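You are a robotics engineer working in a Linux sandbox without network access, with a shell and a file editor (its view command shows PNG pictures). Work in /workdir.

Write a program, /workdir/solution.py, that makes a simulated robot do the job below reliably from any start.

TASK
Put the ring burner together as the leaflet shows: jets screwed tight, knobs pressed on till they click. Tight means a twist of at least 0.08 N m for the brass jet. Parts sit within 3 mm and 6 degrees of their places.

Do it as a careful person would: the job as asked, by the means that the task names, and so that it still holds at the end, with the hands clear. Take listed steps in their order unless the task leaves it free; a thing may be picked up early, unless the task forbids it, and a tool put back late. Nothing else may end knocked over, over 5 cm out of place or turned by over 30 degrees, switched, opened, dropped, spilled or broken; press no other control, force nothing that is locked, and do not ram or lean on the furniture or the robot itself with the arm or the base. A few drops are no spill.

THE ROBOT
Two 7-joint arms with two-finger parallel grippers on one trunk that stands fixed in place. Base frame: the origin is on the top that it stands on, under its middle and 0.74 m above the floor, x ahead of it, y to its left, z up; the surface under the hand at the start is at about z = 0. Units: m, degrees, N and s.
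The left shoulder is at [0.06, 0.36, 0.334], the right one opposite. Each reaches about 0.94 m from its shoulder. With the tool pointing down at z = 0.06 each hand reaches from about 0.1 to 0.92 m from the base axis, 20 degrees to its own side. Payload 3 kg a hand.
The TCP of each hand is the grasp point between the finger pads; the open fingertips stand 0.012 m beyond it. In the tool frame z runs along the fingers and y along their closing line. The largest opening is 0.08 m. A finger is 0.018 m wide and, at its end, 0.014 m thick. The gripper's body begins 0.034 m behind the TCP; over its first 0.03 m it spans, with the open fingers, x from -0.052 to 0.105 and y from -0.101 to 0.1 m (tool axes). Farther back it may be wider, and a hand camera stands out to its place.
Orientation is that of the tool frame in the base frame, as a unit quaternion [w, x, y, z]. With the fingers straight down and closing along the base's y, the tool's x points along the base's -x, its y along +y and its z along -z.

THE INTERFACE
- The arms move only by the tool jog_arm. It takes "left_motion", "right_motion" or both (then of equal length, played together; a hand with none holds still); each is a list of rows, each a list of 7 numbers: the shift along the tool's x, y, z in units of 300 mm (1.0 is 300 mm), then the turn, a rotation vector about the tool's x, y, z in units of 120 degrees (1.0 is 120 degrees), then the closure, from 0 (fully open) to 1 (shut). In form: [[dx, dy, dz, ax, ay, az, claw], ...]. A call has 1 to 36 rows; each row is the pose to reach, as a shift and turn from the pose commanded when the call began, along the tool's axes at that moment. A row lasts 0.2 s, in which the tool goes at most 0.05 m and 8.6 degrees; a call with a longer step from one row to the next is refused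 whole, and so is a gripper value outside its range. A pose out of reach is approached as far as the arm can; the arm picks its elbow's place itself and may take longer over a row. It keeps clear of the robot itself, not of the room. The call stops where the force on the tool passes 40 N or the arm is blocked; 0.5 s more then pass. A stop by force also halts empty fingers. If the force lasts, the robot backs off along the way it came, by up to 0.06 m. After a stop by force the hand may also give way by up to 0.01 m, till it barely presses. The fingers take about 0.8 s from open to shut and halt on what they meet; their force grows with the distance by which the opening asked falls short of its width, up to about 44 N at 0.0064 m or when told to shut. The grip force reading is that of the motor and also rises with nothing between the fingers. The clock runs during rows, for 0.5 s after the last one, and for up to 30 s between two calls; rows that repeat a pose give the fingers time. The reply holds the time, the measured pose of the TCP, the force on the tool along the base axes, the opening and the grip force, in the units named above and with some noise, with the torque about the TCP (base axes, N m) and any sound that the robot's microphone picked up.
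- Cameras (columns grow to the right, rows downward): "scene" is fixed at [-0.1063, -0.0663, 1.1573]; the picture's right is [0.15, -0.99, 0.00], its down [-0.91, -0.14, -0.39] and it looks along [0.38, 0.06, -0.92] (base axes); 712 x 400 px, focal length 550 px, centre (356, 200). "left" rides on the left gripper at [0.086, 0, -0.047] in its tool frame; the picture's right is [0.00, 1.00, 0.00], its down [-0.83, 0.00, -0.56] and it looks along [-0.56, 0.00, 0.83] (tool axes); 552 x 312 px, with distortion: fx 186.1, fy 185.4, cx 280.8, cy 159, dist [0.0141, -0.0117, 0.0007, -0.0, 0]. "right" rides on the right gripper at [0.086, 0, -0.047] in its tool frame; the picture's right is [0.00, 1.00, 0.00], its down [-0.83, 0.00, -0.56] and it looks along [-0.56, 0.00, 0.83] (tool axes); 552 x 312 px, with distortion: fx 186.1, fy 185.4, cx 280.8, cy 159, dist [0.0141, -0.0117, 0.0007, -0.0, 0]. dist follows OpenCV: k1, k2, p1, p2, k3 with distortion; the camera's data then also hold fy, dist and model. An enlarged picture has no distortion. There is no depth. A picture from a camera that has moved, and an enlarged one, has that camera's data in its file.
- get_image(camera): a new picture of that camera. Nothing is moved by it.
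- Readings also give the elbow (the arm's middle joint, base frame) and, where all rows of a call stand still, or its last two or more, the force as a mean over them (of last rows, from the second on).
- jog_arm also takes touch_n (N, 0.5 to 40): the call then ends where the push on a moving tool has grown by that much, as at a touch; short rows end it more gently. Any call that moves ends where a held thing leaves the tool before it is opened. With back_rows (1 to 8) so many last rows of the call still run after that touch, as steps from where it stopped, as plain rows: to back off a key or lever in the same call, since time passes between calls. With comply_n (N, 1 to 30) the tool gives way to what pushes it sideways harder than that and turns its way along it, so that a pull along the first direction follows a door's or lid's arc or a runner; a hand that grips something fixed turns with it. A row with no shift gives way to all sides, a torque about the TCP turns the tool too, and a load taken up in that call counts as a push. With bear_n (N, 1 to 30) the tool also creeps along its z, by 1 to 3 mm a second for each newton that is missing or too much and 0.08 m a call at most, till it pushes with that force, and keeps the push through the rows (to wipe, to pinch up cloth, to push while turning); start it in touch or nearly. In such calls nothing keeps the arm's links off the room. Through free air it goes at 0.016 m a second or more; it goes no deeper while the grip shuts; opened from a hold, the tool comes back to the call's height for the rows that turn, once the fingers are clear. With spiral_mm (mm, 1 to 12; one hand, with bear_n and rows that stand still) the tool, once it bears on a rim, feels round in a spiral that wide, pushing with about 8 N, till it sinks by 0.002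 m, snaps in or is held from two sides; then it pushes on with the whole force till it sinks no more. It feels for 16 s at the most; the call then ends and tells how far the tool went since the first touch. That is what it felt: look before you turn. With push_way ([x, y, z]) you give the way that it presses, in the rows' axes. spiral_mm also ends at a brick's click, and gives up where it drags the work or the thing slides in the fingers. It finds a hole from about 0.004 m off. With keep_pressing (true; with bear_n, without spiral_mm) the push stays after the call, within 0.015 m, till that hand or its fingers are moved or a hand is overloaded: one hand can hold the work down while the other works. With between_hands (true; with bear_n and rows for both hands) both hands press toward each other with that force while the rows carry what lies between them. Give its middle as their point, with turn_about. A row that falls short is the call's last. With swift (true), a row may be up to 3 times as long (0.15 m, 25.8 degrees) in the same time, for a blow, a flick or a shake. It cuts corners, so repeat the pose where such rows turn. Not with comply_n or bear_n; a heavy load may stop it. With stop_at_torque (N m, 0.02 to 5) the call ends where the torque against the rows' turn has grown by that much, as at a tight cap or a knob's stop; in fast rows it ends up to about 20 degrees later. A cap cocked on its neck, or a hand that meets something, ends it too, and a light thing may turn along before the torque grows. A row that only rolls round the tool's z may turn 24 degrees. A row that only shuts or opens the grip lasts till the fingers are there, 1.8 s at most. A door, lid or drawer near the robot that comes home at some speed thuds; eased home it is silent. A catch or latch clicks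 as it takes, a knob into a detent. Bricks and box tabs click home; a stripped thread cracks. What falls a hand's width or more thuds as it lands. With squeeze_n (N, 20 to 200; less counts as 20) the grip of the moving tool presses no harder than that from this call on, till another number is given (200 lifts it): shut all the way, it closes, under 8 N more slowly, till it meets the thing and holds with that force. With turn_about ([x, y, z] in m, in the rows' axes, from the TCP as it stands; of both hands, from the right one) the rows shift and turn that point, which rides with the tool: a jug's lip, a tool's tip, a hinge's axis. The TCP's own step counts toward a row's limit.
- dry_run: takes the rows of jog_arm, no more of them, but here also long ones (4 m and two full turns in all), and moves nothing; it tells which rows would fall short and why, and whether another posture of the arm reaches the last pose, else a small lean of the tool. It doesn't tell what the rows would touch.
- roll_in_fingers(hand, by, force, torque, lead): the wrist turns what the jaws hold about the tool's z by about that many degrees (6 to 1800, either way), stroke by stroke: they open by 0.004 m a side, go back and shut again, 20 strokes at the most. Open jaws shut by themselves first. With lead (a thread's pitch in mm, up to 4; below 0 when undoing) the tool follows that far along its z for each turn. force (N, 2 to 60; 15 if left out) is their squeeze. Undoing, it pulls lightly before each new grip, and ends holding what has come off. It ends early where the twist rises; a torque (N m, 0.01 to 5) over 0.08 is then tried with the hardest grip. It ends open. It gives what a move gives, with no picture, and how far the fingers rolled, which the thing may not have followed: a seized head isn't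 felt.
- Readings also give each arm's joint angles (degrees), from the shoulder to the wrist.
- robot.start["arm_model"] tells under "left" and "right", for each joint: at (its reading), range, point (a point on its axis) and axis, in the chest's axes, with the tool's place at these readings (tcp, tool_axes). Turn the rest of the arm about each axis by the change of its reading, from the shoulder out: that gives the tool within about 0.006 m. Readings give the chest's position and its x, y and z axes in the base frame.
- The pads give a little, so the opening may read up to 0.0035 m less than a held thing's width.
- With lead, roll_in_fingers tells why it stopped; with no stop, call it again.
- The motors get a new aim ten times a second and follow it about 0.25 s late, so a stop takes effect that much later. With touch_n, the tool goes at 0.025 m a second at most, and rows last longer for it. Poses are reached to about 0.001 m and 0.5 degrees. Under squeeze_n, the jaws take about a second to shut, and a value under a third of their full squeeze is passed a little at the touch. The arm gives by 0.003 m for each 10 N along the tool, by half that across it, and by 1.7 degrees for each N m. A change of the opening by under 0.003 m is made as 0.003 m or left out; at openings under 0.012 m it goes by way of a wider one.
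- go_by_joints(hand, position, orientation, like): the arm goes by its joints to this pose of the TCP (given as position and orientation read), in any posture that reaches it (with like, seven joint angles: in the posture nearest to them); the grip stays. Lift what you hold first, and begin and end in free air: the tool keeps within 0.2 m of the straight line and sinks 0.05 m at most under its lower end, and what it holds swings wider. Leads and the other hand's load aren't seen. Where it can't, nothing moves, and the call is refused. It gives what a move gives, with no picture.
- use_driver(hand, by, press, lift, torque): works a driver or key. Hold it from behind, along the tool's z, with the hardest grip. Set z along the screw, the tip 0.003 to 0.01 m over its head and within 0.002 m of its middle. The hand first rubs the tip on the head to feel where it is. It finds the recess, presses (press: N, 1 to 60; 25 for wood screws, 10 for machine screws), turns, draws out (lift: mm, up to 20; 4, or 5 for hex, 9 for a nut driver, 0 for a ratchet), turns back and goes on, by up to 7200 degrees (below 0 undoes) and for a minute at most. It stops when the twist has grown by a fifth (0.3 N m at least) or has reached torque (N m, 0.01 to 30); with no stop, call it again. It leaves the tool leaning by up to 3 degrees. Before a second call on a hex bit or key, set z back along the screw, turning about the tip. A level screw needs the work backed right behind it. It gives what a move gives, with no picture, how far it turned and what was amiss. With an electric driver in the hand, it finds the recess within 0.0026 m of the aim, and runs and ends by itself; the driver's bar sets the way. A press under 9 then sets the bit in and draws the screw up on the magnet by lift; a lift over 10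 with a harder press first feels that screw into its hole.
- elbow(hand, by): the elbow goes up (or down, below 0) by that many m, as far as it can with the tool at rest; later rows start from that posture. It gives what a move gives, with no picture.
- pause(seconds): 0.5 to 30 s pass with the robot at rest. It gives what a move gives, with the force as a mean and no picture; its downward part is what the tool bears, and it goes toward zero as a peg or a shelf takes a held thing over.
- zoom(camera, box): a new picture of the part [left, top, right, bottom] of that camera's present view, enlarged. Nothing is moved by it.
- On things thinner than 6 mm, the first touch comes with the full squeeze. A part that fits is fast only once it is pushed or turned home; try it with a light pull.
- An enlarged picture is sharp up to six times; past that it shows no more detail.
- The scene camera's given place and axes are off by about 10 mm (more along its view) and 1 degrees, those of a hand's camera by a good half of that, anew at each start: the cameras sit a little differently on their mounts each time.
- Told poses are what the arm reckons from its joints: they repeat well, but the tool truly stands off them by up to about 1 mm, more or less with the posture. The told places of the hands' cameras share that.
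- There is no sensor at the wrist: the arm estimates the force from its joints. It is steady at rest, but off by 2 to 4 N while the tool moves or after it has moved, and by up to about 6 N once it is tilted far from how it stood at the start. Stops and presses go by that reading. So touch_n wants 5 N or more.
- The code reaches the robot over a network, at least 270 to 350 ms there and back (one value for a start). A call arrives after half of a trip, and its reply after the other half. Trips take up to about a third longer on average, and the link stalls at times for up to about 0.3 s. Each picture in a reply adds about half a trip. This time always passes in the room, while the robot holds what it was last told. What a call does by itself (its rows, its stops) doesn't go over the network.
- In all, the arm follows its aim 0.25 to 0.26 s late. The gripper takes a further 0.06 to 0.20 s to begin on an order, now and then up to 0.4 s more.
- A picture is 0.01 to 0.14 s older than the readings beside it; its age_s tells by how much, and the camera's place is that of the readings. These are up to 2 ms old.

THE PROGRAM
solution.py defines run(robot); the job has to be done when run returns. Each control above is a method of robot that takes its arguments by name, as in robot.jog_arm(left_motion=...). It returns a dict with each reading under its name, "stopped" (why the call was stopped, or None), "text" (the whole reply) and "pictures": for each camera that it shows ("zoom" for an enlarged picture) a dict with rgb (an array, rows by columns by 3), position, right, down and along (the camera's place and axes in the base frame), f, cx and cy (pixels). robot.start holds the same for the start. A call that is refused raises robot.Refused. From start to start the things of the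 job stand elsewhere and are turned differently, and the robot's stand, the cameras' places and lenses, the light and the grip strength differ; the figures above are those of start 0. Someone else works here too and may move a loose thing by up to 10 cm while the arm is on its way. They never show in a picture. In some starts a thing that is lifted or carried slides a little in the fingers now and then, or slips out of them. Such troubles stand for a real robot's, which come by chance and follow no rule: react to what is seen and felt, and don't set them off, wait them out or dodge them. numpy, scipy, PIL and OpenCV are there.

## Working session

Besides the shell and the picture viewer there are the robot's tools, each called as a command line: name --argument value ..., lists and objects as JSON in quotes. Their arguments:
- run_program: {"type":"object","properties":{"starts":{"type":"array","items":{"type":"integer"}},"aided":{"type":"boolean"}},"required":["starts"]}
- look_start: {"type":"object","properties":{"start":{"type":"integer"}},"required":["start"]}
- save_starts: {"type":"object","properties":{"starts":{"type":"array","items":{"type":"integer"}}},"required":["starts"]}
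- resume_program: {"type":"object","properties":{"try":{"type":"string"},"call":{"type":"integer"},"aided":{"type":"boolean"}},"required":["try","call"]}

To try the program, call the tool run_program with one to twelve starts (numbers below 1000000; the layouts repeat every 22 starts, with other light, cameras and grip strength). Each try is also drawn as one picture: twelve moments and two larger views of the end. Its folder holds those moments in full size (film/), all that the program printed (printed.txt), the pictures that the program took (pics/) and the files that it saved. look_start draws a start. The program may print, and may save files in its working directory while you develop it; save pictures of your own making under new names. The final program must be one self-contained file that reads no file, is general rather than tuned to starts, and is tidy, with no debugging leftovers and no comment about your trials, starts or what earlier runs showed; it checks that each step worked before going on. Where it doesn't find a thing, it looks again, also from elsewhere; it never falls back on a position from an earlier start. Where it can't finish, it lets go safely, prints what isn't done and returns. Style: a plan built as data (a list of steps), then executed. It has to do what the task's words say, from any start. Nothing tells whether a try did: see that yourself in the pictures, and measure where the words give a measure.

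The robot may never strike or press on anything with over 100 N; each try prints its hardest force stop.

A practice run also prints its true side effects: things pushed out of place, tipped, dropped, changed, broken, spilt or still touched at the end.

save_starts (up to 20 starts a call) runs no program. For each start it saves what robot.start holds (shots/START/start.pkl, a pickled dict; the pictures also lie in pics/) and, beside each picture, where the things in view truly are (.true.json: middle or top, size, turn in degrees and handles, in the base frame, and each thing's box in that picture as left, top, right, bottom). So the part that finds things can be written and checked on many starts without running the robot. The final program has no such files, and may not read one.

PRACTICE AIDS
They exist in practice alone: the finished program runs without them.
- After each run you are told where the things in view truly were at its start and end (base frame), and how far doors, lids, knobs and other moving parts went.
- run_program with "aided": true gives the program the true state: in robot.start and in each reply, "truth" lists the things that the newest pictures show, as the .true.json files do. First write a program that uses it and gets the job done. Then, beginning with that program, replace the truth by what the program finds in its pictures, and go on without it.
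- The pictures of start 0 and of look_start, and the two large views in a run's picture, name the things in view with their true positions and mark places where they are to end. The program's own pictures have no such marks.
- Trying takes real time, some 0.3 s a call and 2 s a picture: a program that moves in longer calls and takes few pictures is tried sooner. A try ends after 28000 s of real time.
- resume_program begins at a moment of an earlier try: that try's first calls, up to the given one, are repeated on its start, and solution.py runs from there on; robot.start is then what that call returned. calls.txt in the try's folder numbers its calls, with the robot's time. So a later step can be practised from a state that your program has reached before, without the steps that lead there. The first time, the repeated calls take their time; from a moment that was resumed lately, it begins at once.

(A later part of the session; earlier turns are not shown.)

```bash
cd /workdir && cat src/d_vision.py src/e_arm.py
```

```text
# ---------------------------------------------------------------- pictures

HUES = {"red": (-20, 9), "copper": (9, 30), "brass": (30, 60)}
MARGIN = 32
GRID = 1.5 * MM


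def square(count):
    """All whole steps in a plane up to that many each way."""
    return np.indices((2 * count + 1,) * 2).reshape(2, -1).T - count


def blurred(image, sigma):
    return cv2.GaussianBlur(image, (0, 0), sigma)


class View:
    """A picture of a hand camera, reduced to its edges and its colours."""

    def __init__(self, picture, arm):
        axes = Rotation.from_matrix(np.c_[picture["right"], picture["down"], picture["along"]]).as_matrix()
        self.told, self.arm, self.gap = pose(picture["position"], axes), arm, arm.gap
        self.tool = self.told @ inverse(CAMERA)
        self.focus, self.centre = picture["f"], np.array([picture["cx"], picture["cy"]]) - 0.5
        self.size = np.array(picture["rgb"].shape[1::-1])
        self.hand = [(FINGER, self.tool @ T) for T in finger_places(arm.gap)] + [(PALM, self.tool)]
        self.balls = arm.links.balls(arm.q)[UPPER_BALLS]
        image = blurred(picture["rgb"].astype(np.float32), 1.0)
        self.find_edges(2.2 * image - 1.2 * image.mean(2, keepdims=True))
        self.find_colours(image)
        self.fields = {}

    def find_edges(self, image):
        across, down = (cv2.Sobel(image, -1, dx, 1 - dx, scale=1 / 8) for dx in (1, 0))
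        xx, xy, yy = ((a * b).mean(2) for a, b in ((across, across), (across, down), (down, down)))
        slope = np.sqrt((xx + yy + np.hypot(xx - yy, 2 * xy)) / 2)
        heading = np.arctan2(blurred(2 * xy, 1.0), blurred(xx - yy, 1.0)) / 2
        rows, columns = np.indices(slope.shape, np.float32)
        before, after, far_before, far_after = (
            cv2.remap(slope, columns + step * np.cos(heading), rows + step * np.sin(heading), cv2.INTER_LINEAR,
                      borderMode=cv2.BORDER_REPLICATE) for step in (-1, 1, -3, 3))
        light = np.sqrt(image.mean(2) + 10)
        sharpness = (slope - np.minimum(far_before, far_after)) / light
        grain = np.median(slope / light) + 0.01
        weight = np.clip((sharpness / grain - 1.5) / 4, 0, 1)
        ridge = (slope > before) & (slope >= after) & (weight > 0)
        ridge[:3] = ridge[-3:] = ridge[:, :3] = ridge[:, -3:] = False
        self.headings, self.weights = heading[ridge], weight[ridge]
        offset = (before - after)[ridge] / (2 * (before + after - 2 * slope)[ridge])
        self.edgels = np.c_[columns[ridge] + offset * np.cos(self.headings), rows[ridge] + offset * np.sin(self.headings)]

    def find_colours(self, image):
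        hue, saturation, value = cv2.split(cv2.cvtColor(image, cv2.COLOR_RGB2HSV))
        hue = (hue + 180) % 360 - 180
        vivid = (saturation > 0.42) & (saturation * value > 14)
        self.colours = {name: vivid & (hue >= low) & (hue < high) for name, (low, high) in HUES.items()}
        self.colours["grey"] = ~vivid
        width = int(np.clip(34 * MM * self.scale(self.cast(self.centre, 40 * MM)), 51, 251))
        around = cv2.morphologyEx(value, cv2.MORPH_CLOSE, np.ones((width, width), np.uint8))
        self.colours["black"] = ~vivid & (value < 0.5 * around)

    @property
    def camera(self):
        return self.told @ self.arm.mount

    @property
    def eye(self):
        return self.camera[:3, 3]

    def project(self, points):
        seen = apply(inverse(self.camera), points)
        return self.centre + self.focus * seen[..., :2] / np.maximum(seen[..., 2:], 5 * MM)

    def cast(self, pixels, height):
        """The points at that height which the pixels show."""
        rays = np.insert((pixels - self.centre) / self.focus, 2, 1, axis=-1) @ self.camera[:3, :3].T
        return self.eye + rays * (height - self.eye[2]) / np.minimum(rays[..., 2:], -0.05)

    def scale(self, point):
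        """Pixels for each metre at the point."""
        return self.focus / np.linalg.norm(point - self.eye)

    def holds(self, points, border=4):
        pixels = self.project(points)
        return np.all((pixels >= border) & (pixels < self.size - border), axis=-1)

    def sees(self, points, bodies):
        """Which points are in the picture and not behind the bodies or the robot."""
        seen = self.holds(points)
        way, far = unit(points - self.eye), np.linalg.norm(points - self.eye, axis=1)
        along = np.clip(way @ (self.balls - self.eye).T, 0, far[:, None])
        misses = np.linalg.norm(self.eye + along[..., None] * way[:, None] - self.balls, axis=2)
        seen &= (misses > BALL_RADIUS[UPPER_BALLS]).all(1)
        for shape, T in self.hand + list(bodies):
            back = inverse(T)
            seen[seen] = ~shape.hides(apply(back, points[seen]), apply(back, self.eye))
        return seen

    def outline(self, shape, T, bodies):
        """Points and tangents, in the shape's frame, of those of its edges that this picture can show."""
        thin = max(1, int(2.5 / (shape.step * self.scale(apply(T, shape.middle)))))
        points, tangents = shape.edges(apply(inverse(T), self.eye), thin)
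        seen = self.sees(apply(T, points), bodies)
        return points[seen], tangents[seen]

    def draw(self, T, points, tangents):
        """Pixels, normals' headings and foreshortening of a shape's edge points."""
        points, tangents = apply(T, points), tangents @ T[:3, :3].T
        pixels = self.project(points)
        way = self.project(points + 0.1 * MM * tangents) - pixels
        along = np.sum(tangents * unit(points - self.eye), axis=1)
        return pixels, np.arctan2(-way[:, 0], way[:, 1]), np.sqrt(np.maximum(1 - along ** 2, 0))

    def field(self, cell):
        """The edges on a grid of that many pixels, as complex numbers with their doubled heading."""
        if cell not in self.fields:
            grid = np.zeros((*self.size[::-1], 2), np.float32)
            columns, rows = np.round(self.edgels).astype(int).T
            grid[rows, columns] = self.weights[:, None] * np.c_[np.cos(2 * self.headings), np.sin(2 * self.headings)]
            sigma = 0.3 + 0.6 * cell
            grid = (2.7 * sigma * blurred(grid, sigma))[::cell, ::cell] @ np.array([1, 1j], np.complex64)
            self.fields[cell] = np.pad(grid / np.maximum(1, np.abs(grid)), 2 * MARGIN)
        return self.fields[cell]

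    def answers(self, pixels, headings, lengths, cell, shifts):
        """For each shift on the grid, how many of the edge points the picture bears out."""
        field = self.field(cell)
        at = np.clip(np.round(pixels / cell).astype(int) + 2 * MARGIN, MARGIN, np.array(field.shape[::-1]) - MARGIN - 1)
        strides = np.array([1, field.shape[1]])
        found = field.ravel()[at @ strides + (shifts @ strides)[:, None]]
        return (found @ (lengths * np.exp(-2j * headings)).astype(np.complex64)).real

    def matches(self, shape, T, outline, reach):
        """Pairs the picture's edges with a shape's: the outline's index, the error in pixels, the weight, the slope."""
        pixels, headings, _ = self.draw(T, *outline)
        points, scale = apply(T, outline[0]), self.scale(apply(T, shape.middle))
        reach, spacing = max(reach * scale, 1.3), max(shape.step * scale, 2.5)
        near = np.all((self.edgels > pixels.min(0) - reach) & (self.edgels < pixels.max(0) + reach), axis=1)
        edgels, found = self.edgels[near], self.headings[near]
        lever = 1.2 * np.hypot(reach, spacing)
        tree = cKDTree(np.c_[pixels, lever * np.cos(2 * headings), lever * np.sin(2 * headings)])
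        index = tree.query(np.c_[edgels, lever * np.cos(2 * found), lever * np.sin(2 * found)], 4)[1]
        normals = np.c_[np.cos(headings), np.sin(headings)]
        offsets = edgels[:, None] - pixels[index]
        errors = np.sum(offsets * normals[index], axis=2)
        aside = np.maximum(np.sum(offsets ** 2, axis=2) - errors ** 2, 0) / spacing ** 2
        misfit = (errors / reach) ** 2 + aside ** 2 + (2 * np.sin(found[:, None] - headings[index])) ** 2
        best = np.arange(len(index)), misfit.argmin(1)
        weights = self.weights[near] * np.maximum(1 - misfit[best], 0) ** 2 / (2 + 20 * (0.1 * MM * scale) ** 2)
        slopes = np.stack([np.sum((self.project(points + 1e-5 * way) - pixels) * normals, axis=1) / 1e-5
                           for way in np.eye(3)], -1)
        return index[best], errors[best], weights, slopes[index[best]]

    def covered(self, shape, T):
        """The pixels on or close to the shape."""
        pixels = np.indices(self.size[::-1] // 4)[::-1].reshape(2, -1).T * 4 + 1.5
        hit = shape.hides(apply(inverse(T), self.cast(pixels, -20 * MM)), apply(inverse(T), self.eye))
        hit = cv2.dilate(hit.reshape(self.size[::-1] // 4).astype(np.uint8), np.ones((3, 3)))
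        return cv2.resize(hit, tuple(map(int, self.size)), interpolation=cv2.INTER_NEAREST) > 0

    def explain(self, shape, T, colours=()):
        """Takes out what a known body accounts for: its edges, and all that has its colours within its outline."""
        pixels, headings, _ = self.draw(T, *shape.edges(apply(inverse(T), self.eye)))
        reach = max(2.0, 0.8 * shape.step * self.scale(apply(T, shape.middle)))
        known = cKDTree(np.c_[pixels, reach * np.cos(2 * headings), reach * np.sin(2 * headings)])
        keep = known.query(np.c_[self.edgels, reach * np.cos(2 * self.headings), reach * np.sin(2 * self.headings)],
                           distance_upper_bound=reach)[0] > reach
        covered = self.covered(shape, T) if colours else None
        for name in colours:
            own = cv2.dilate(self.colours[name].astype(np.uint8), np.ones((3, 3))) & covered
            keep &= own[tuple(np.round(self.edgels).astype(int).T[::-1])] == 0
            self.colours[name] = self.colours[name] & ~covered
        self.edgels, self.headings, self.weights = self.edgels[keep], self.headings[keep], self.weights[keep]
        self.fields = {}

    def hints(self, colour):
        """For each pixel, how many pixels away something of that colour is."""
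        mask = self.colours[colour].astype(np.uint8)
        if colour == "grey":
            edges = np.zeros(mask.shape, np.float32)
            edges[tuple(np.round(self.edgels).astype(int).T[::-1])] = self.weights ** 2
            scale = MM * self.scale(self.cast(self.centre, 0))
            mask &= blurred(edges, 6 * scale) * scale > 0.04
        return cv2.distanceTransform(1 - cv2.morphologyEx(mask, cv2.MORPH_OPEN, np.ones((4, 4))), cv2.DIST_L2, 3)


def slide(shape, T, views, reach):
    """The level shift of a pose within reach that the views bear out best, and its score."""
    middle, count = apply(T, shape.middle), 0
    shifts = np.insert(square(int(reach / GRID) + 1) * GRID, 2, 0, axis=1)
    scores = np.zeros(len(shifts))
    for view in views:
        cell = max(1, int(round(GRID * view.scale(middle))))
        pixels, headings, lengths = view.draw(T, *shape.sketch(apply(inverse(T), view.eye)))
        steps = np.clip(np.round((view.project(middle + shifts) - view.project(middle)) / cell), -MARGIN, MARGIN)
        scores += view.answers(pixels, headings, lengths, cell, steps.astype(int))
        count += lengths.sum()
    return shifted(T, shifts[scores.argmax()]), scores.max() / np.sqrt(count)


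def certainty(shift, degrees, axes=np.eye(3)):
    """The information matrix of a pose known to so many mm and degrees along and about the axes."""
    spread = np.r_[np.broadcast_to(shift, 3) * MM, np.radians(np.broadcast_to(degrees, 3))]
    frame = np.kron(np.eye(2), axes)
    return frame @ np.diag(spread ** -2.0) @ frame.T


def offset(shape, T, origin):
    """The step, as shift of the middle and turn, from the pose origin to T."""
    return np.r_[apply(T, shape.middle) - apply(origin, shape.middle), spin_vector(T[:3, :3] @ origin[:3, :3].T)]


def fit(shape, T, views, prior, bodies=(), expected=None, reaches=(3, 1.6, 0.9, 0.5)):
    """Draws a pose onto the views' edges while the prior holds it to the expected one; also gives its information."""
    expected, drawn_at = T if expected is None else expected, None
    for reach in reaches:
        for _ in range(6):
            if drawn_at is None or apart(T, drawn_at)[0] > 3 * MM or apart(T, drawn_at)[1] > 4:
                outlines, drawn_at = [(view, view.outline(shape, T, bodies)) for view in views], T
            H, g = prior.copy(), -prior @ offset(shape, T, expected)
            for view, outline in outlines:
                if len(outline[0]) > 12:
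                    index, errors, weights, slopes = view.matches(shape, T, outline, reach * MM)
                    J = np.c_[slopes, np.cross((outline[0][index] - shape.middle) @ T[:3, :3].T, slopes)]
                    H, g = H + J.T @ (J * weights[:, None]), g + J.T @ (weights * errors)
            step = 1.3 * np.linalg.solve(H, g)
            T = shifted(turned(T, spin(step[3:]), apply(T, shape.middle)), step[:3])
            if np.linalg.norm(step[:3]) + shape.radius * np.linalg.norm(step[3:]) < 0.08 * reach * MM:
                break
    return T, H


def agreement(shape, T, views, bodies=(), colour=None):
    """The share of a shape's edge points that the views bear out, their number, and how often it is taken in."""
    hits = total = cover = 0.0
    for view in views:
        points, tangents = shape.edges(apply(inverse(T), view.eye), thin=2)
        seen = view.sees(apply(T, points), bodies)
        if seen.sum() > 5:
            cell = max(1, int(round(0.45 * MM * view.scale(apply(T, shape.middle)))))
            pixels, headings, lengths = view.draw(T, points[seen], tangents[seen])
            borne_out = view.answers(pixels, headings, lengths, cell, square(1)).max()
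            hits += borne_out * (tint(shape, T, view, bodies, colour) if colour else 1)
            total += lengths.sum()
            cover += seen.mean()
    return hits / max(total, 1), total, cover


def tint(shape, T, view, bodies, colour):
    """The share of the shape's visible surface that has the colour."""
    points = shape.skin()[::max(1, len(shape.skin()) // 150)]
    points = apply(T, points[~shape.hides(points, apply(inverse(T), view.eye))])
    columns, rows = np.round(view.project(points[view.sees(points, bodies)])).astype(int).T
    return min(1.0, view.colours[colour][rows, columns].mean() / 0.65) if len(rows) else 1.0


def calibrate(arm, views, frame_at):
    """Sets the arm's camera mount from several views of the frame, and gives the frame's pose."""

    def unpack(x):
        return pose(x[:3], spin(x[3:6])), pose((*x[6:8], BOARD_TOP), spin(x[8] * Z))

    def residuals(x, sightings):
        mount, frame = unpack(x)
        return np.concatenate([W @ offset(FRAME, told @ mount @ T, frame) for told, T, W in sightings]
                              + [x[:3] / (8 * MM), x[3:6] / 0.015])

    for reach, depths in (30, range(-24, 25, 4)), (6, (0,)), (2, (0,)):
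        sightings = []
        for view in views:
            T = max((slide(FRAME, shifted(frame_at, depth * MM * Z), [view], reach * MM) for depth in depths),
                    key=lambda found: found[1])[0]
            T, H = fit(FRAME, T, [view], certainty(10, (1, 1, 3)), reaches=(6, 4, 2.5, 1.5, 0.9, 0.5))
            if agreement(FRAME, T, [view])[0] > 0.3:
                spread = np.linalg.inv(H) + np.linalg.inv(certainty(0.4, 0.06))
                sightings.append((view.told, inverse(view.camera) @ T, np.linalg.cholesky(np.linalg.inv(spread)).T))
        if len(sightings) < 3:
            raise Setback(f"the {arm.name} camera did not make out the frame")
        start = np.r_[np.zeros(6), frame_at[:2, 3], spin_vector(frame_at[:3, :3])[2]]
        arm.mount, frame_at = unpack(least_squares(residuals, start, args=(sightings,), x_scale=MM,
                                                   loss="soft_l1", f_scale=2).x)
    return frame_at
# ---------------------------------------------------------------- one arm

FULL_GAP = 80 * MM
PICTURE_SIZE, PICTURE_CENTRE, PICTURE_FOCUS = np.array([552, 312]), np.array([280.8, 159]), 186


class Setback(Exception):
    """A step did not come out as planned."""


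class Refusal(Setback):
    """The robot refused a call and did not move."""


class Shortfall(Setback):
    """A move ended short of its goal."""


def hindrance(reply):
    """What kept a move from its end, or None."""
    if reply["stopped"]:
        return reply["stopped"].split(" (the")[0]
    return "out of reach" if "out of reach" in reply["text"] else None


class Arm:
    """T is the tool's measured pose, aim its commanded one, and held_at a held part's pose in the tool's frame."""

    def __init__(self, robot, name):
        self.robot, self.name = robot, name
        self.links = Linkage(robot.start["arm_model"][name], robot.start["chest position"])
        self.mount = np.eye(4)
        self.held = self.held_at = self.held_width = None
        self.read(robot.start)
        self.closure = float(np.clip(1 - self.gap / FULL_GAP, 0, 1))

    def read(self, reply):
        w, *xyz = reply[f"{self.name}_orientation"]
        self.T = self.aim = pose(reply[f"{self.name}_position"], Rotation.from_quat([*xyz, w]).as_matrix())
        self.q = np.radians(reply[f"{self.name}_joint angles"]) * self.links.signs
        self.gap = reply[f"{self.name}_finger_gap"]
        self.force = np.array(reply[f"{self.name}_contact_force"])

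    def call(self, control, goal=None, **arguments):
        """Runs a control that should end at the goal, and watches over the held part."""
        gap = self.gap
        try:
            reply = getattr(self.robot, control)(**arguments)
        except self.robot.Refused as refusal:
            raise Refusal(f"{control} was refused: {refusal}") from None
        self.read(reply)
        if goal is not None and not hindrance(reply) and close(self.T, goal, 1.6, 1.2):
            self.aim = goal
        if self.held and (heard := reply["text"].partition("heard:")[2].split("\n")[0]):
            self.held.clicked = "snap" in heard or "click" in heard or (self.held.clicked and "pop" not in heard)
        if self.held and ("left the tool" in (reply["stopped"] or "") or self.gap < gap - 6 * MM):
            lost, self.held = self.held, None
            raise Setback(f"the {lost.kind.name} slipped out of the fingers")
        return reply

    def require(self, goal, reply):
        if hindrance(reply) or not close(self.T, goal, 15, 8):
            raise Shortfall(f"the {self.name} arm did not arrive ({hindrance(reply) or 'it ended elsewhere'})")

    def motion(self, path):
        steps = [np.eye(4) if T is self.aim else inverse(self.aim) @ T for T in path]
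        return {f"{self.name}_motion": [
            [*map(float, step[:3, 3] / 0.3), *map(float, np.degrees(spin_vector(step[:3, :3])) / 120), self.closure]
            for step in steps]}

    def jog(self, path, **options):
        return self.call("jog_arm", None if "bear_n" in options else path[-1], **self.motion(path), **options)

    def can_reach(self, goal):
        return "fall short" not in self.robot.dry_run(**self.motion(between(self.aim, goal)))["text"]

    def glide(self, goal, step=30 * MM, step_degrees=5.0):
        """Moves along the straight way to the goal, easing in and out."""
        distance, degrees = apart(self.aim, goal)
        count = int(np.ceil(1.5 * max(distance / step, degrees / step_degrees, 0.1)))
        path = blend(self.aim, goal, (1 - np.cos(np.pi * np.arange(1, count + 1) / count)) / 2)
        for first in range(0, count, 36):
            self.require(path[first:first + 36][-1], self.jog(path[first:first + 36]))

    def creep(self, goal, step=5 * MM):
        """Moves slowly to the goal and stops at a touch; tells whether it got there."""
        self.jog(between(self.aim, goal, step, 2)[:36], touch_n=10)
        return apart(self.T, goal)[0] < 3 * MM

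    def trim(self, goal):
        """Makes up for the sag under a load."""
        for _ in range(2):
            if not close(self.T, goal, 0.9, 0.5):
                self.jog(blend(self.aim, goal @ inverse(self.T) @ self.aim, [0.8]))

    def bear(self, way, force, seconds, **options):
        """Pushes along a direction of the room with that force, for so long."""
        return self.jog([self.aim] * min(36, int(seconds / 0.2) + 1), bear_n=force,
                        push_way=(way @ self.aim[:3, :3]).tolist(), **options)

    def swing(self, q, halvings=3):
        """Moves straight in the joints' space into the posture q, in legs that keep the tool near a straight line."""
        poses = self.links.tool(np.linspace(self.q, q, 9))
        goal, way = poses[-1], poses[:, :3, 3]
        bulge = np.linalg.norm(way - np.linspace(way[0], way[-1], 9), axis=1).max()
        if bulge < 0.17 and way[:, 2].min() > way[[0, -1], 2].min() - 0.035 or not halvings:
            *xyz, w = map(float, Rotation.from_matrix(goal[:3, :3]).as_quat())
            try:
                return self.require(goal, self.call(
                    "go_by_joints", goal, hand=self.name, position=goal[:3, 3].tolist(), orientation=[w, *xyz],
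                    like=np.degrees(q * self.links.signs).tolist()))
            except Refusal:
                if not halvings:
                    raise
        for stop in (self.q + q) / 2, q:
            self.swing(stop, halvings - 1)

    def set_gap(self, gap):
        self.closure = float(np.clip(1 - gap / FULL_GAP, 0, 1))
        self.jog([self.aim])

    def pixels(self, points, T=None):
        """Where the points lie in the hand camera's whole picture with the tool at T."""
        seen = apply(inverse((self.T if T is None else T) @ CAMERA @ self.mount), points)
        return PICTURE_CENTRE + PICTURE_FOCUS * seen[..., :2] / np.maximum(seen[..., 2:], 10 * MM)

    def look(self, points, border):
        """An enlarged picture that takes in the points and a border around them."""
        around = np.reshape(points, (-1, 1, 3)) + border * np.vstack([np.eye(3), -np.eye(3)])
        pixels = np.clip(self.pixels(around.reshape(-1, 3)), 0, PICTURE_SIZE)
        half = PICTURE_SIZE / 2 * max(1 / 6, *np.ptp(pixels, axis=0) / PICTURE_SIZE)
        middle = np.clip((pixels.min(0) + pixels.max(0)) / 2, half, PICTURE_SIZE - half)
        box = [int(round(edge)) for edge in (*middle - half, *middle + half)]
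        return View(self.robot.zoom(camera=self.name, box=box)["pictures"]["zoom"], self)
```

```bash
cd /workdir && cat src/f_room.py src/g_search.py
```

```text
# ---------------------------------------------------------------- keeping clear

FAR = 40 * MM
TRAVEL_HEIGHT = 0.17
ANY_SWAY = 90
# The left arm's posture out of the way, with its shoulder turned to leave room in front, and an easy one.
PARKED, EASY = (-12, -16, 78, 128, 16, 56, 0), np.radians([0, 0, 0, 130, 0, 50, 0])
# Joint moves that leave a downward tool's orientation about as it is.
LEVEL_MOVES = np.array([(1, 0, 0, 0, 0, 0, 1), (0, 1, 0, -1, 0, 0, 0), (0, 0, 0, 1, 0, -1, 0)])
WALL = Shape([block(705, 900, -1500, 1500, 0, 1500), block(640, 900, 480, 1500, 70, 260)], step=100)
UNSEEN = Shape([Prism([[(520, 0), (680, 280), (800, 280), (800, 0)]], (-700, 700), ON_EDGE)], step=100)
POLE = Shape([block(-100, 92, -28, 28, 60, 128), Lathe([(0, 0), (48, 0), (48, 110), (42, 110), (42, 950), (0, 950)])],
             step=30)
FOOT = Shape([Prism([[(74, -40), (74, 40), (25, 97), (-20, 97), (-155, 75), (-155, -75), (-20, -97), (25, -97)]],
                    (0, 18)), Lathe([(0, 0), (70, 0), (58, 100), (56, 200), (0, 200)])], step=20)

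# The robot keeps its hands out of this space around each foot.
BARRED = Shape([Lathe([(0, 0), (100, 0), (100, 130), (94, 200), (0, 200)])], step=20)


def clearance(points, bodies, radii=0.0):
    """The least distance, up to FAR, from each set of points or balls to the placed shapes."""
    sets = points.reshape(-1, *points.shape[-2:])
    radii, gaps = np.broadcast_to(radii, sets.shape[1]), np.full(len(sets), FAR)
    axes = np.ascontiguousarray(sets.transpose(2, 0, 1))
    low, high = axes.min(2), axes.max(2)
    for shape, T in bodies:
        middle = apply(T, shape.middle)[:, None]
        reach = (np.abs(T[:3, :3]) @ shape.half + radii.max() + FAR)[:, None]
        rows = np.flatnonzero(((low < middle + reach) & (high > middle - reach)).all(0))
        if len(rows):
            row, point = np.nonzero((np.abs(axes[:, rows] - middle[..., None]) < reach[..., None]).all(0))
            np.minimum.at(gaps, rows[row], shape.distance(apply(inverse(T), sets[rows[row], point])) - radii[point])
    return gaps.reshape(points.shape[:-2])


def finger_points(gap):
    return np.vstack([apply(T, FINGER.skin(3.5 * MM)) for T in finger_places(gap)])


def finger_corners(gap):
    return np.array(list(itertools.product((-9 * MM, 9 * MM), (-gap / 2, gap / 2), (12 * MM,))))


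@dataclass(eq=False)
class Thing:
    """A part; it has no pose while it is held or lost."""
    kind: "Kind"
    T: np.ndarray
    fitted: bool = False
    clicked: bool = False


class Room:
    """The two arms among everything that they must not hit."""

    def __init__(self, robot):
        self.arms = [Arm(robot, "left"), Arm(robot, "right")]
        self.fixtures = [(WALL, np.eye(4)), (POLE, np.eye(4))]
        self.fixtures += [(FOOT, pose(arm.links.shoulder * (1, 1, 0))) for arm in self.arms]
        self.barred = [(BARRED, T) for _, T in self.fixtures[2:]]
        self.board = self.frame = None
        self.holders, self.things = [], []
        self.shunned = []

    def other(self, arm):
        return self.arms[arm is self.arms[0]]

    def bodies(self, *left_out):
        if self.frame is None:
            return self.fixtures + [(UNSEEN, np.eye(4))]
        return (self.fixtures + [(LEAFLET, self.board), (BOARD, self.board)] + [(FRAME, self.frame)][FRAME in left_out:]
                + [(HOLDER, T) for T in self.holders]
                + [(thing.kind.shape, thing.T) for thing in self.things if thing.T is not None and thing not in left_out])

    @staticmethod
    def parked(arm):
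        return np.radians(PARKED) * np.where(np.arange(7) % 2, 1, arm.links.side)

    def is_parked(self, arm):
        return close(arm.T, arm.links.tool(self.parked(arm)), 30, 15)

    def arm_clearance(self, arm, q, beside=None):
        """How far the links keep from the room, from each other and from the other arm in the posture beside."""
        balls = arm.links.balls(q)
        moving = BALL_LINK >= 1
        links = moving & ~HAND_BALLS
        other = self.other(arm)
        if beside is None:
            beside = other.q if self.is_parked(other) else self.parked(other)
        across = np.linalg.norm(balls[:, moving, None] - other.links.balls(beside), axis=-1)
        across -= BALL_RADIUS[moving, None] + BALL_RADIUS + BALL_MARGIN
        return np.min([arm.links.own_clearance(balls), across.min((1, 2)),
                       clearance(balls[:, links], self.bodies(), BALL_RADIUS[links]),
                       (balls[:, links, 2] - BALL_RADIUS[links]).min(1) - 20 * MM], axis=0)

    def postures(self, arm, targets):
        """The easiest posture for each target and its cost, which is infinite where there is none."""
        q, reached = arm.links.postures(targets)
        play, stretch = arm.links.play(q), np.maximum(1.5 - q[..., 3], 0)
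        twist = np.abs(q[..., [2, 4]]).sum(2) + 0.2 * np.abs(q[..., 6] - (arm.links.low[6] + arm.links.high[6]) / 2)
        ease = np.where(reached & (play > 4) & (stretch < 0.7), twist + 8 * stretch + 3 * np.maximum(1 - play / 20, 0), np.inf)
        ranks, costs = ease.argsort(1).argsort(1), np.full(ease.shape, np.inf)
        for first, last in (0, 1), (1, 5), (5, 24):
            tried = (ranks >= first) & (ranks < last) & (ease < costs.min(1, keepdims=True))
            if tried.any():
                room = self.arm_clearance(arm, q[tried])
                costs[tried] = np.where(room > 8 * MM, ease[tried] + 3 * (1 - room / FAR), np.inf)
        return q[np.arange(len(q)), costs.argmin(1)], costs.min(1)

    def follow(self, arm, q, targets):
        """The postures near q that reach the targets, and which of them do so with room to spare."""
        q, reached = arm.links.follow(q, targets)
        return q, reached & (arm.links.play(q) > 4) & (self.arm_clearance(arm, q) > 8 * MM)

    def passage(self, arm):
        load = (arm.held.kind, arm.held_at) if arm.held else ()
        return Passage(self, arm, self.bodies() + self.barred, arm.gap, *load, beside=self.other(arm).q)

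    def rise(self, arm):
        """Takes the hand up to travelling height, by feel where no way is known to be clear."""
        q = self.passage(arm).raised(arm.q)
        if q is None:
            arm.creep(shifted(arm.T, 60 * MM * Z))
        elif q is not arm.q:
            with suppress(Shortfall):
                arm.glide(arm.links.tool(q))

    def cross(self, arm, q):
        """Takes the raised arm over everything and down into the posture q."""
        passage = self.passage(arm)
        stops = passage.route(arm.q, q)
        if stops is None:
            legs = passage.route(arm.q, self.parked(arm)), passage.route(self.parked(arm), q)
            if None in legs:
                raise Setback(f"the {arm.name} arm finds no clear way")
            stops = legs[0] + legs[1]
        for stop in stops:
            arm.swing(stop)
        if stops[-1] is not q:
            arm.glide(arm.links.tool(q), 20 * MM)

    def travel(self, arm, q, gap=None):
        """Takes the arm to the posture q, with the other one out of the way; empty fingers go to the gap."""
        other = self.other(arm)
        if not self.is_parked(other):
            self.rise(other)
            self.cross(other, self.parked(other))
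        regrip = gap is not None and abs(gap - arm.gap) > 2 * MM
        if np.abs(q - arm.q).max() < 0.35 and not regrip:
            if self.passage(arm).straight(arm.q, arm.links.tool(q)) is not None:
                return arm.glide(arm.links.tool(q), 15 * MM)
        self.rise(arm)
        if regrip:
            arm.set_gap(gap)
        self.cross(arm, q)

    def station(self, arm, eye, points):
        """Brings the hand camera to the eye point, turned so that it sees the points past the fingers."""
        turns = [pointing_down(yaw, tilt) for yaw in range(0, 360, 15) for tilt in (-35, -25, -15, 0, 15, 30)]
        poses = np.array([pose(eye - R @ CAMERA[:3, 3], R) for R in turns])
        spread = np.array([np.abs((arm.pixels(points, T) - (280, 120)) / (260, 120)).max() for T in poses])
        poses, spread = poses[np.argsort(spread)[:48]], np.sort(spread)[:48]
        q, costs = self.postures(arm, poses)
        costs += 6 * spread
        costs[clearance(apply(poses, self.passage(arm).points), self.bodies()) < 20 * MM] = np.inf
        if not np.isfinite(costs.min()):
            raise Setback(f"the {arm.name} camera can't get there")
        self.travel(arm, q[costs.argmin()], FULL_GAP)


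class Passage:
    """Ways for one arm past the bodies, with its fingers at the gap and maybe a part of some kind between them."""

    def __init__(self, room, arm, bodies, gap, kind=None, held_at=None, beside=None):
        self.room, self.arm, self.links, self.bodies, self.beside = room, arm, arm.links, bodies, beside
        load = [apply(held_at, kind.shape.skin()[::2])] if kind else []
        self.points = np.vstack([PALM.skin(10 * MM), finger_points(gap)[::2], *load])
        self.sway = kind.sway if kind else ANY_SWAY

    def leeway(self, q, thin=1):
        """For each posture how far the links and the hand keep from things, and the hand from the table."""
        hand = apply(self.links.tool(q), self.points[::thin])
        return np.c_[self.room.arm_clearance(self.arm, q, self.beside), clearance(hand, self.bodies),
                     hand[..., 2].min(1) - TRAVEL_HEIGHT + 45 * MM]

    def tilts(self, q):
        return np.degrees(np.arccos(np.clip(-self.links.tool(q)[:, 2, 2], -1, 1)))

    def straight(self, q, goal):
        """The posture in which a straight move from q to the goal ends, or None where that way isn't clear."""
        postures = self.links.trace(q, between(self.links.tool(q), goal, 15 * MM))
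        if postures is None or self.links.play(postures).min() < min(2, self.links.play(q) - 2):
            return None
        leeway = self.leeway(postures)[:, :2]
        return postures[-1] if np.all(leeway > np.minimum(leeway[0], 8 * MM) - 3 * MM) else None

    def raised(self, q):
        """The posture at or near travelling height that a straight move from q leads to, or None."""
        T = self.links.tool(q)
        outward = unit((T[:3, 3] - self.links.shoulder) * (1, 1, 0))
        for less, lean in itertools.product((0, 40 * MM), (0, 0.3, -0.3, 0.7)):
            rise = TRAVEL_HEIGHT - less - apply(T, self.points)[:, 2].min()
            end = q if rise < 5 * MM else self.straight(q, shifted(T, rise * (Z + lean * outward)))
            if end is not None:
                return end
        return None

    def route(self, start, end):
        """Postures to swing through from the posture start to over the posture end, or None."""
        end = self.raised(end)
        if start is None or end is None:
            return None
        ends = np.array([start, end])
        spare, steepest = self.leeway(ends, 3), self.tilts(ends).max() + self.sway

        def free(q):
            needed = (spare - 3 * MM + 15 * MM * np.abs(q[:, None] - ends).max(2, keepdims=True)).min(1)
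            return ((self.leeway(q, 3) > np.minimum(needed, 20 * MM)).all(1) & (self.tilts(q) < steepest)
                    & (self.links.play(q) > 1))

        def linked(a, b):
            return bool(free(np.linspace(a, b, int(np.degrees(np.abs(b - a).max()) / 4) + 3)[1:-1]).all())

        return [end] if linked(start, end) else detour(start, end, free, linked, len(self.room.shunned))


def detour(start, end, free, linked, seed):
    """A short chain of linked postures from start (left out) to end, sought among free ones drawn by chance."""
    chance, count = np.random.default_rng(seed), 500
    stops = start + (end - start) * (chance.uniform(-0.1, 1.1, (count, 1)) + chance.normal(0, 0.2, (count, 7))).clip(0, 1)
    stops[:, 1:6] += chance.uniform(-0.2, 1.2, (count, 1)).clip(0, 1) * (EASY - stops)[:, 1:6]
    stops += chance.normal(0, 0.2, (count, len(LEVEL_MOVES))) @ LEVEL_MOVES
    stops = np.vstack([start, end, stops[free(stops)][:150]])
    lengths = 0.5 + cdist(stops, stops)
    lengths[0, 1] = lengths[1, 0] = np.inf
    tried = set()
    while len(tried) < 400:
        before = dijkstra(lengths, indices=0, return_predecessors=True)[1]
        chain = [1]
        while chain[0] > 0:
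            chain.insert(0, before[chain[0]])
        if chain[0] < 0:
            return None
        for a, b in sorted(zip(chain, chain[1:]), key=min):
            if (a, b) not in tried and not linked(stops[a], stops[b]):
                lengths[a, b] = lengths[b, a] = np.inf
                lengths[max(a, b)] *= 1.05
            tried.add((a, b))
            if np.isinf(lengths[a, b]):
                break
        else:
            return list(stops[chain[1:-1]]) + [end]
    return None
# ---------------------------------------------------------------- finding things

CELL = 20 * MM
# A way of resting: the orientation, how many degrees the tilt may be off it, and how much to believe in it.
Attitude = namedtuple("Attitude", "R play belief")
Guess = namedtuple("Guess", "score T attitude")
LEVEL, OVERTURNED = Attitude(np.eye(3), 0.3, 1.0), Attitude(turn(Y, 180), 3, 0.75)


def attitudes(R, step, play, belief):
    return [Attitude(turn(Z, yaw) @ R, play, belief) for yaw in range(0, 360, step)]


SMALL_ATTITUDES = (LEVEL, OVERTURNED, *attitudes(turn(Y, 20), 45, 8, 0.87), *attitudes(turn(Y, 90), 15, 4, 1.0))
RING_ATTITUDES = (LEVEL, OVERTURNED, *attitudes(turn(Y, 6), 90, 4, 0.9))
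FLAT_ATTITUDES = [a for roll in (0, 90, -90) for a in attitudes(turn(X, roll), 12, 2 if roll else 0.4, 0.8 if roll else 1)]


def find_frame(views):
    """Roughly where the frame stands, from the pattern of its brass studs and stems."""
    marks = []
    for view in views:
        _, _, stats, middles = cv2.connectedComponentsWithStats(view.colours["brass"].astype(np.uint8))
        for area, point in zip(stats[1:, cv2.CC_STAT_AREA], view.cast(middles[1:], 40 * MM)):
            if 150 < area / (MM * view.scale(point)) ** 2 < 900:
                marks.append(point * (1, 1, 0))
    pattern, guesses = np.c_[STUDS + STEMS, np.zeros(5)] * MM, []
    for a, b in itertools.permutations(marks, 2):
        if abs(np.linalg.norm(b - a) - np.linalg.norm(pattern[2] - pattern[1])) < 12 * MM:
            T = pose((a + b) / 2, np.c_[np.cross(unit(b - a), Z), unit(b - a), Z])
            guesses.append((cKDTree(marks).query(apply(T, pattern))[0].max(), shifted(T, BOARD_TOP * Z)))
    miss, T = min(guesses, key=lambda guess: guess[0], default=(np.inf, None))
    return T if miss < 14 * MM else None


def floors(places, bodies):
    """The points above these places of the table on which something could rest."""
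    columns = np.insert(places, 2, 0, axis=1)[:, None] + np.arange(-1, 150, 2)[:, None] * MM * Z
    solid = (clearance(columns[..., None, :], bodies) < 0) | (columns[..., 2] < 0)
    top = solid[:, :-8] & ~np.any([solid[:, k:k - 8 or None] for k in range(1, 9)], axis=0)
    return columns[:, :-8][top] + MM * Z


def resting(shape, R, point):
    """The pose with that orientation in which the shape rests above the point."""
    return pose(point - (*R[:2] @ shape.middle, (shape.creases[0] @ R[2]).min()), R)


def guesses(kind, views, spots):
    """Scored first guesses at the poses of things of that kind that rest near the spots."""
    shape, hints = kind.shape, [view.hints(kind.colour) for view in views]
    probes = shape.skin()[::len(shape.skin()) // 40]
    for attitude in kind.attitudes:
        rest = resting(shape, attitude.R, np.zeros(3))
        shown, hinted = np.zeros((2, len(spots), len(views)), bool)
        for index, (view, away) in enumerate(zip(views, hints)):
            near = view.holds(spots, -shape.radius * view.scale(view.cast(view.centre, 0)))
            points = spots[near, None] + apply(rest, probes)
            inside = view.holds(points)
            columns, rows = np.moveaxis(np.clip(view.project(points), 0, view.size - 1).astype(int), -1, 0)
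            close = away[rows, columns] < 0.7 * CELL * view.focus / np.linalg.norm(points - view.eye, axis=-1)
            shown[near, index] = inside.mean(1) > 0.4
            hinted[near, index] = shown[near, index] & ((close & inside).sum(1) > 0.8 * inside.sum(1))
        for index in np.flatnonzero(hinted.sum(1) > 0.3 * shown.sum(1)):
            T, score = slide(shape, shifted(rest, spots[index]), itertools.compress(views, hinted[index]), 0.55 * CELL)
            yield Guess(score * attitude.belief, T, attitude)


def showing(views, shape, T):
    return [view for view in views if view.holds(apply(T, shape.creases[0][::20])).mean() > 0.3]


def headroom(shape, T, bodies):
    """How far a pose floats above what could carry it; below zero where it sinks in."""
    skin = apply(T, shape.skin())
    return np.minimum(clearance(skin, bodies), skin[..., 2].min(-1))


def settle(kind, guess, views, bodies):
    """Fits a guess to the views, resting on something; gives the fitted guess and the share of its edges seen."""
    shape, play, views = kind.shape, guess.attitude.play, showing(views, kind.shape, guess.T)
    T = fit(shape, guess.T, views, certainty((8, 8, 0.5 + 0.3 * play), (play, play, 10)), bodies)[0]
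    if play > 1:
        T = fit(shape, shifted(T, -headroom(shape, T, bodies) * Z), views, certainty((8, 8, 0.5), (play, play, 10)),
                bodies, reaches=(1.6, 0.9, 0.5))[0]
    share, count, cover = agreement(shape, T, views, bodies, kind.colour)
    share *= abs(headroom(shape, T, bodies)) < 4 * MM
    return Guess(share * np.sqrt(count) * guess.attitude.belief, T, guess.attitude), share * min(1.0, cover / 0.6)


def unlike(kind, A, B):
    degrees = angle(A[:3, 2], B[:3, 2]) if len(kind.turns) > 1 else apart(A, B)[1]
    return degrees > 17 or abs(A[2, 3] - B[2, 3]) > 6 * MM


def turned_right(kind, T, views, bodies):
    """Settles a round thing's turn about its axis: by its holes, or else with its y axis level."""
    shape, axis = kind.shape, T[:3, 2] * (-1 if kind.reversible and T[2, 2] < 0 else 1)
    if shape.bores and views:
        views = showing(views, shape, T)
        T = max((T @ mm(R=turn(Z, degrees)) for degrees in range(0, 180, 2)), key=lambda U: slide(shape, U, views, 0)[1])
        return fit(shape, T, views, certainty((2, 2, 0.5), (0.5, 0.5, 3)), bodies)[0]
    if len(kind.turns) <= 2:
        return T
    heading = np.degrees(np.arctan2(axis[1], axis[0])) if np.hypot(*axis[:2]) > 0.02 else 0
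    R = swing(turn(Z, heading) @ turn(Y, angle(axis, Z)) @ Z, axis) @ turn(Z, heading) @ turn(Y, angle(axis, Z))
    return pose(apply(T, shape.middle * Z) - R @ (shape.middle * Z), R)


def explain(views, kind, T):
    for view in views:
        if view.holds(apply(T, kind.shape.creases[0])).any():
            view.explain(kind.shape, T, {"grey": ["black"], "black": []}.get(kind.colour, [kind.colour]))


def search(kind, count, views, places, bodies, expected=None):
    """The poses of up to so many things of that kind near the places; the views no longer show them afterwards."""
    shape, bodies, found, misses = kind.shape, list(bodies), [], 0
    spots = np.vstack([floors(places + step, bodies) - (*step, 0) for step in CELL * square(1)[[1, 3, 4, 5, 7]]])
    ranked = sorted(guesses(kind, views, np.unique(spots.round(4), axis=0)), key=lambda guess: -guess.score)
    ranked = [guess for guess in ranked if guess.score > 0]
    if expected is not None:
        nearest = min(kind.attitudes, key=lambda attitude: angle(attitude.R[:, 2], expected[:3, 2]))
        ranked.append(Guess(0, expected, nearest._replace(belief=1.1 * nearest.belief)))
    while ranked and len(found) < count and misses < 6:
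        middles = np.array([apply(guess.T, shape.middle) for guess in ranked])
        near = np.linalg.norm(middles - middles[0], axis=1) < min(shape.radius, 25 * MM)
        rivals = []
        for guess in itertools.compress(ranked, near):
            if guess.T is expected or (len(rivals) < 7 and guess.score > 0.6 * ranked[0].score
                                       and all(unlike(kind, guess.T, rival.T) for rival in rivals)):
                rivals.append(guess)
        ranked = list(itertools.compress(ranked, ~near))
        best, share = max((settle(kind, rival, views, bodies) for rival in rivals), key=lambda pair: pair[0].score)
        if share < (0.3 if kind.colour == "grey" else 0.18):
            misses += 1
            continue
        found.append(turned_right(kind, best.T, views, bodies))
        bodies.append((shape, found[-1]))
        explain(views, kind, found[-1])
        ranked = [guess for guess in ranked if clearance(apply(guess.T, shape.skin()[::7]), bodies[-1:]) > 0]
    return found
```

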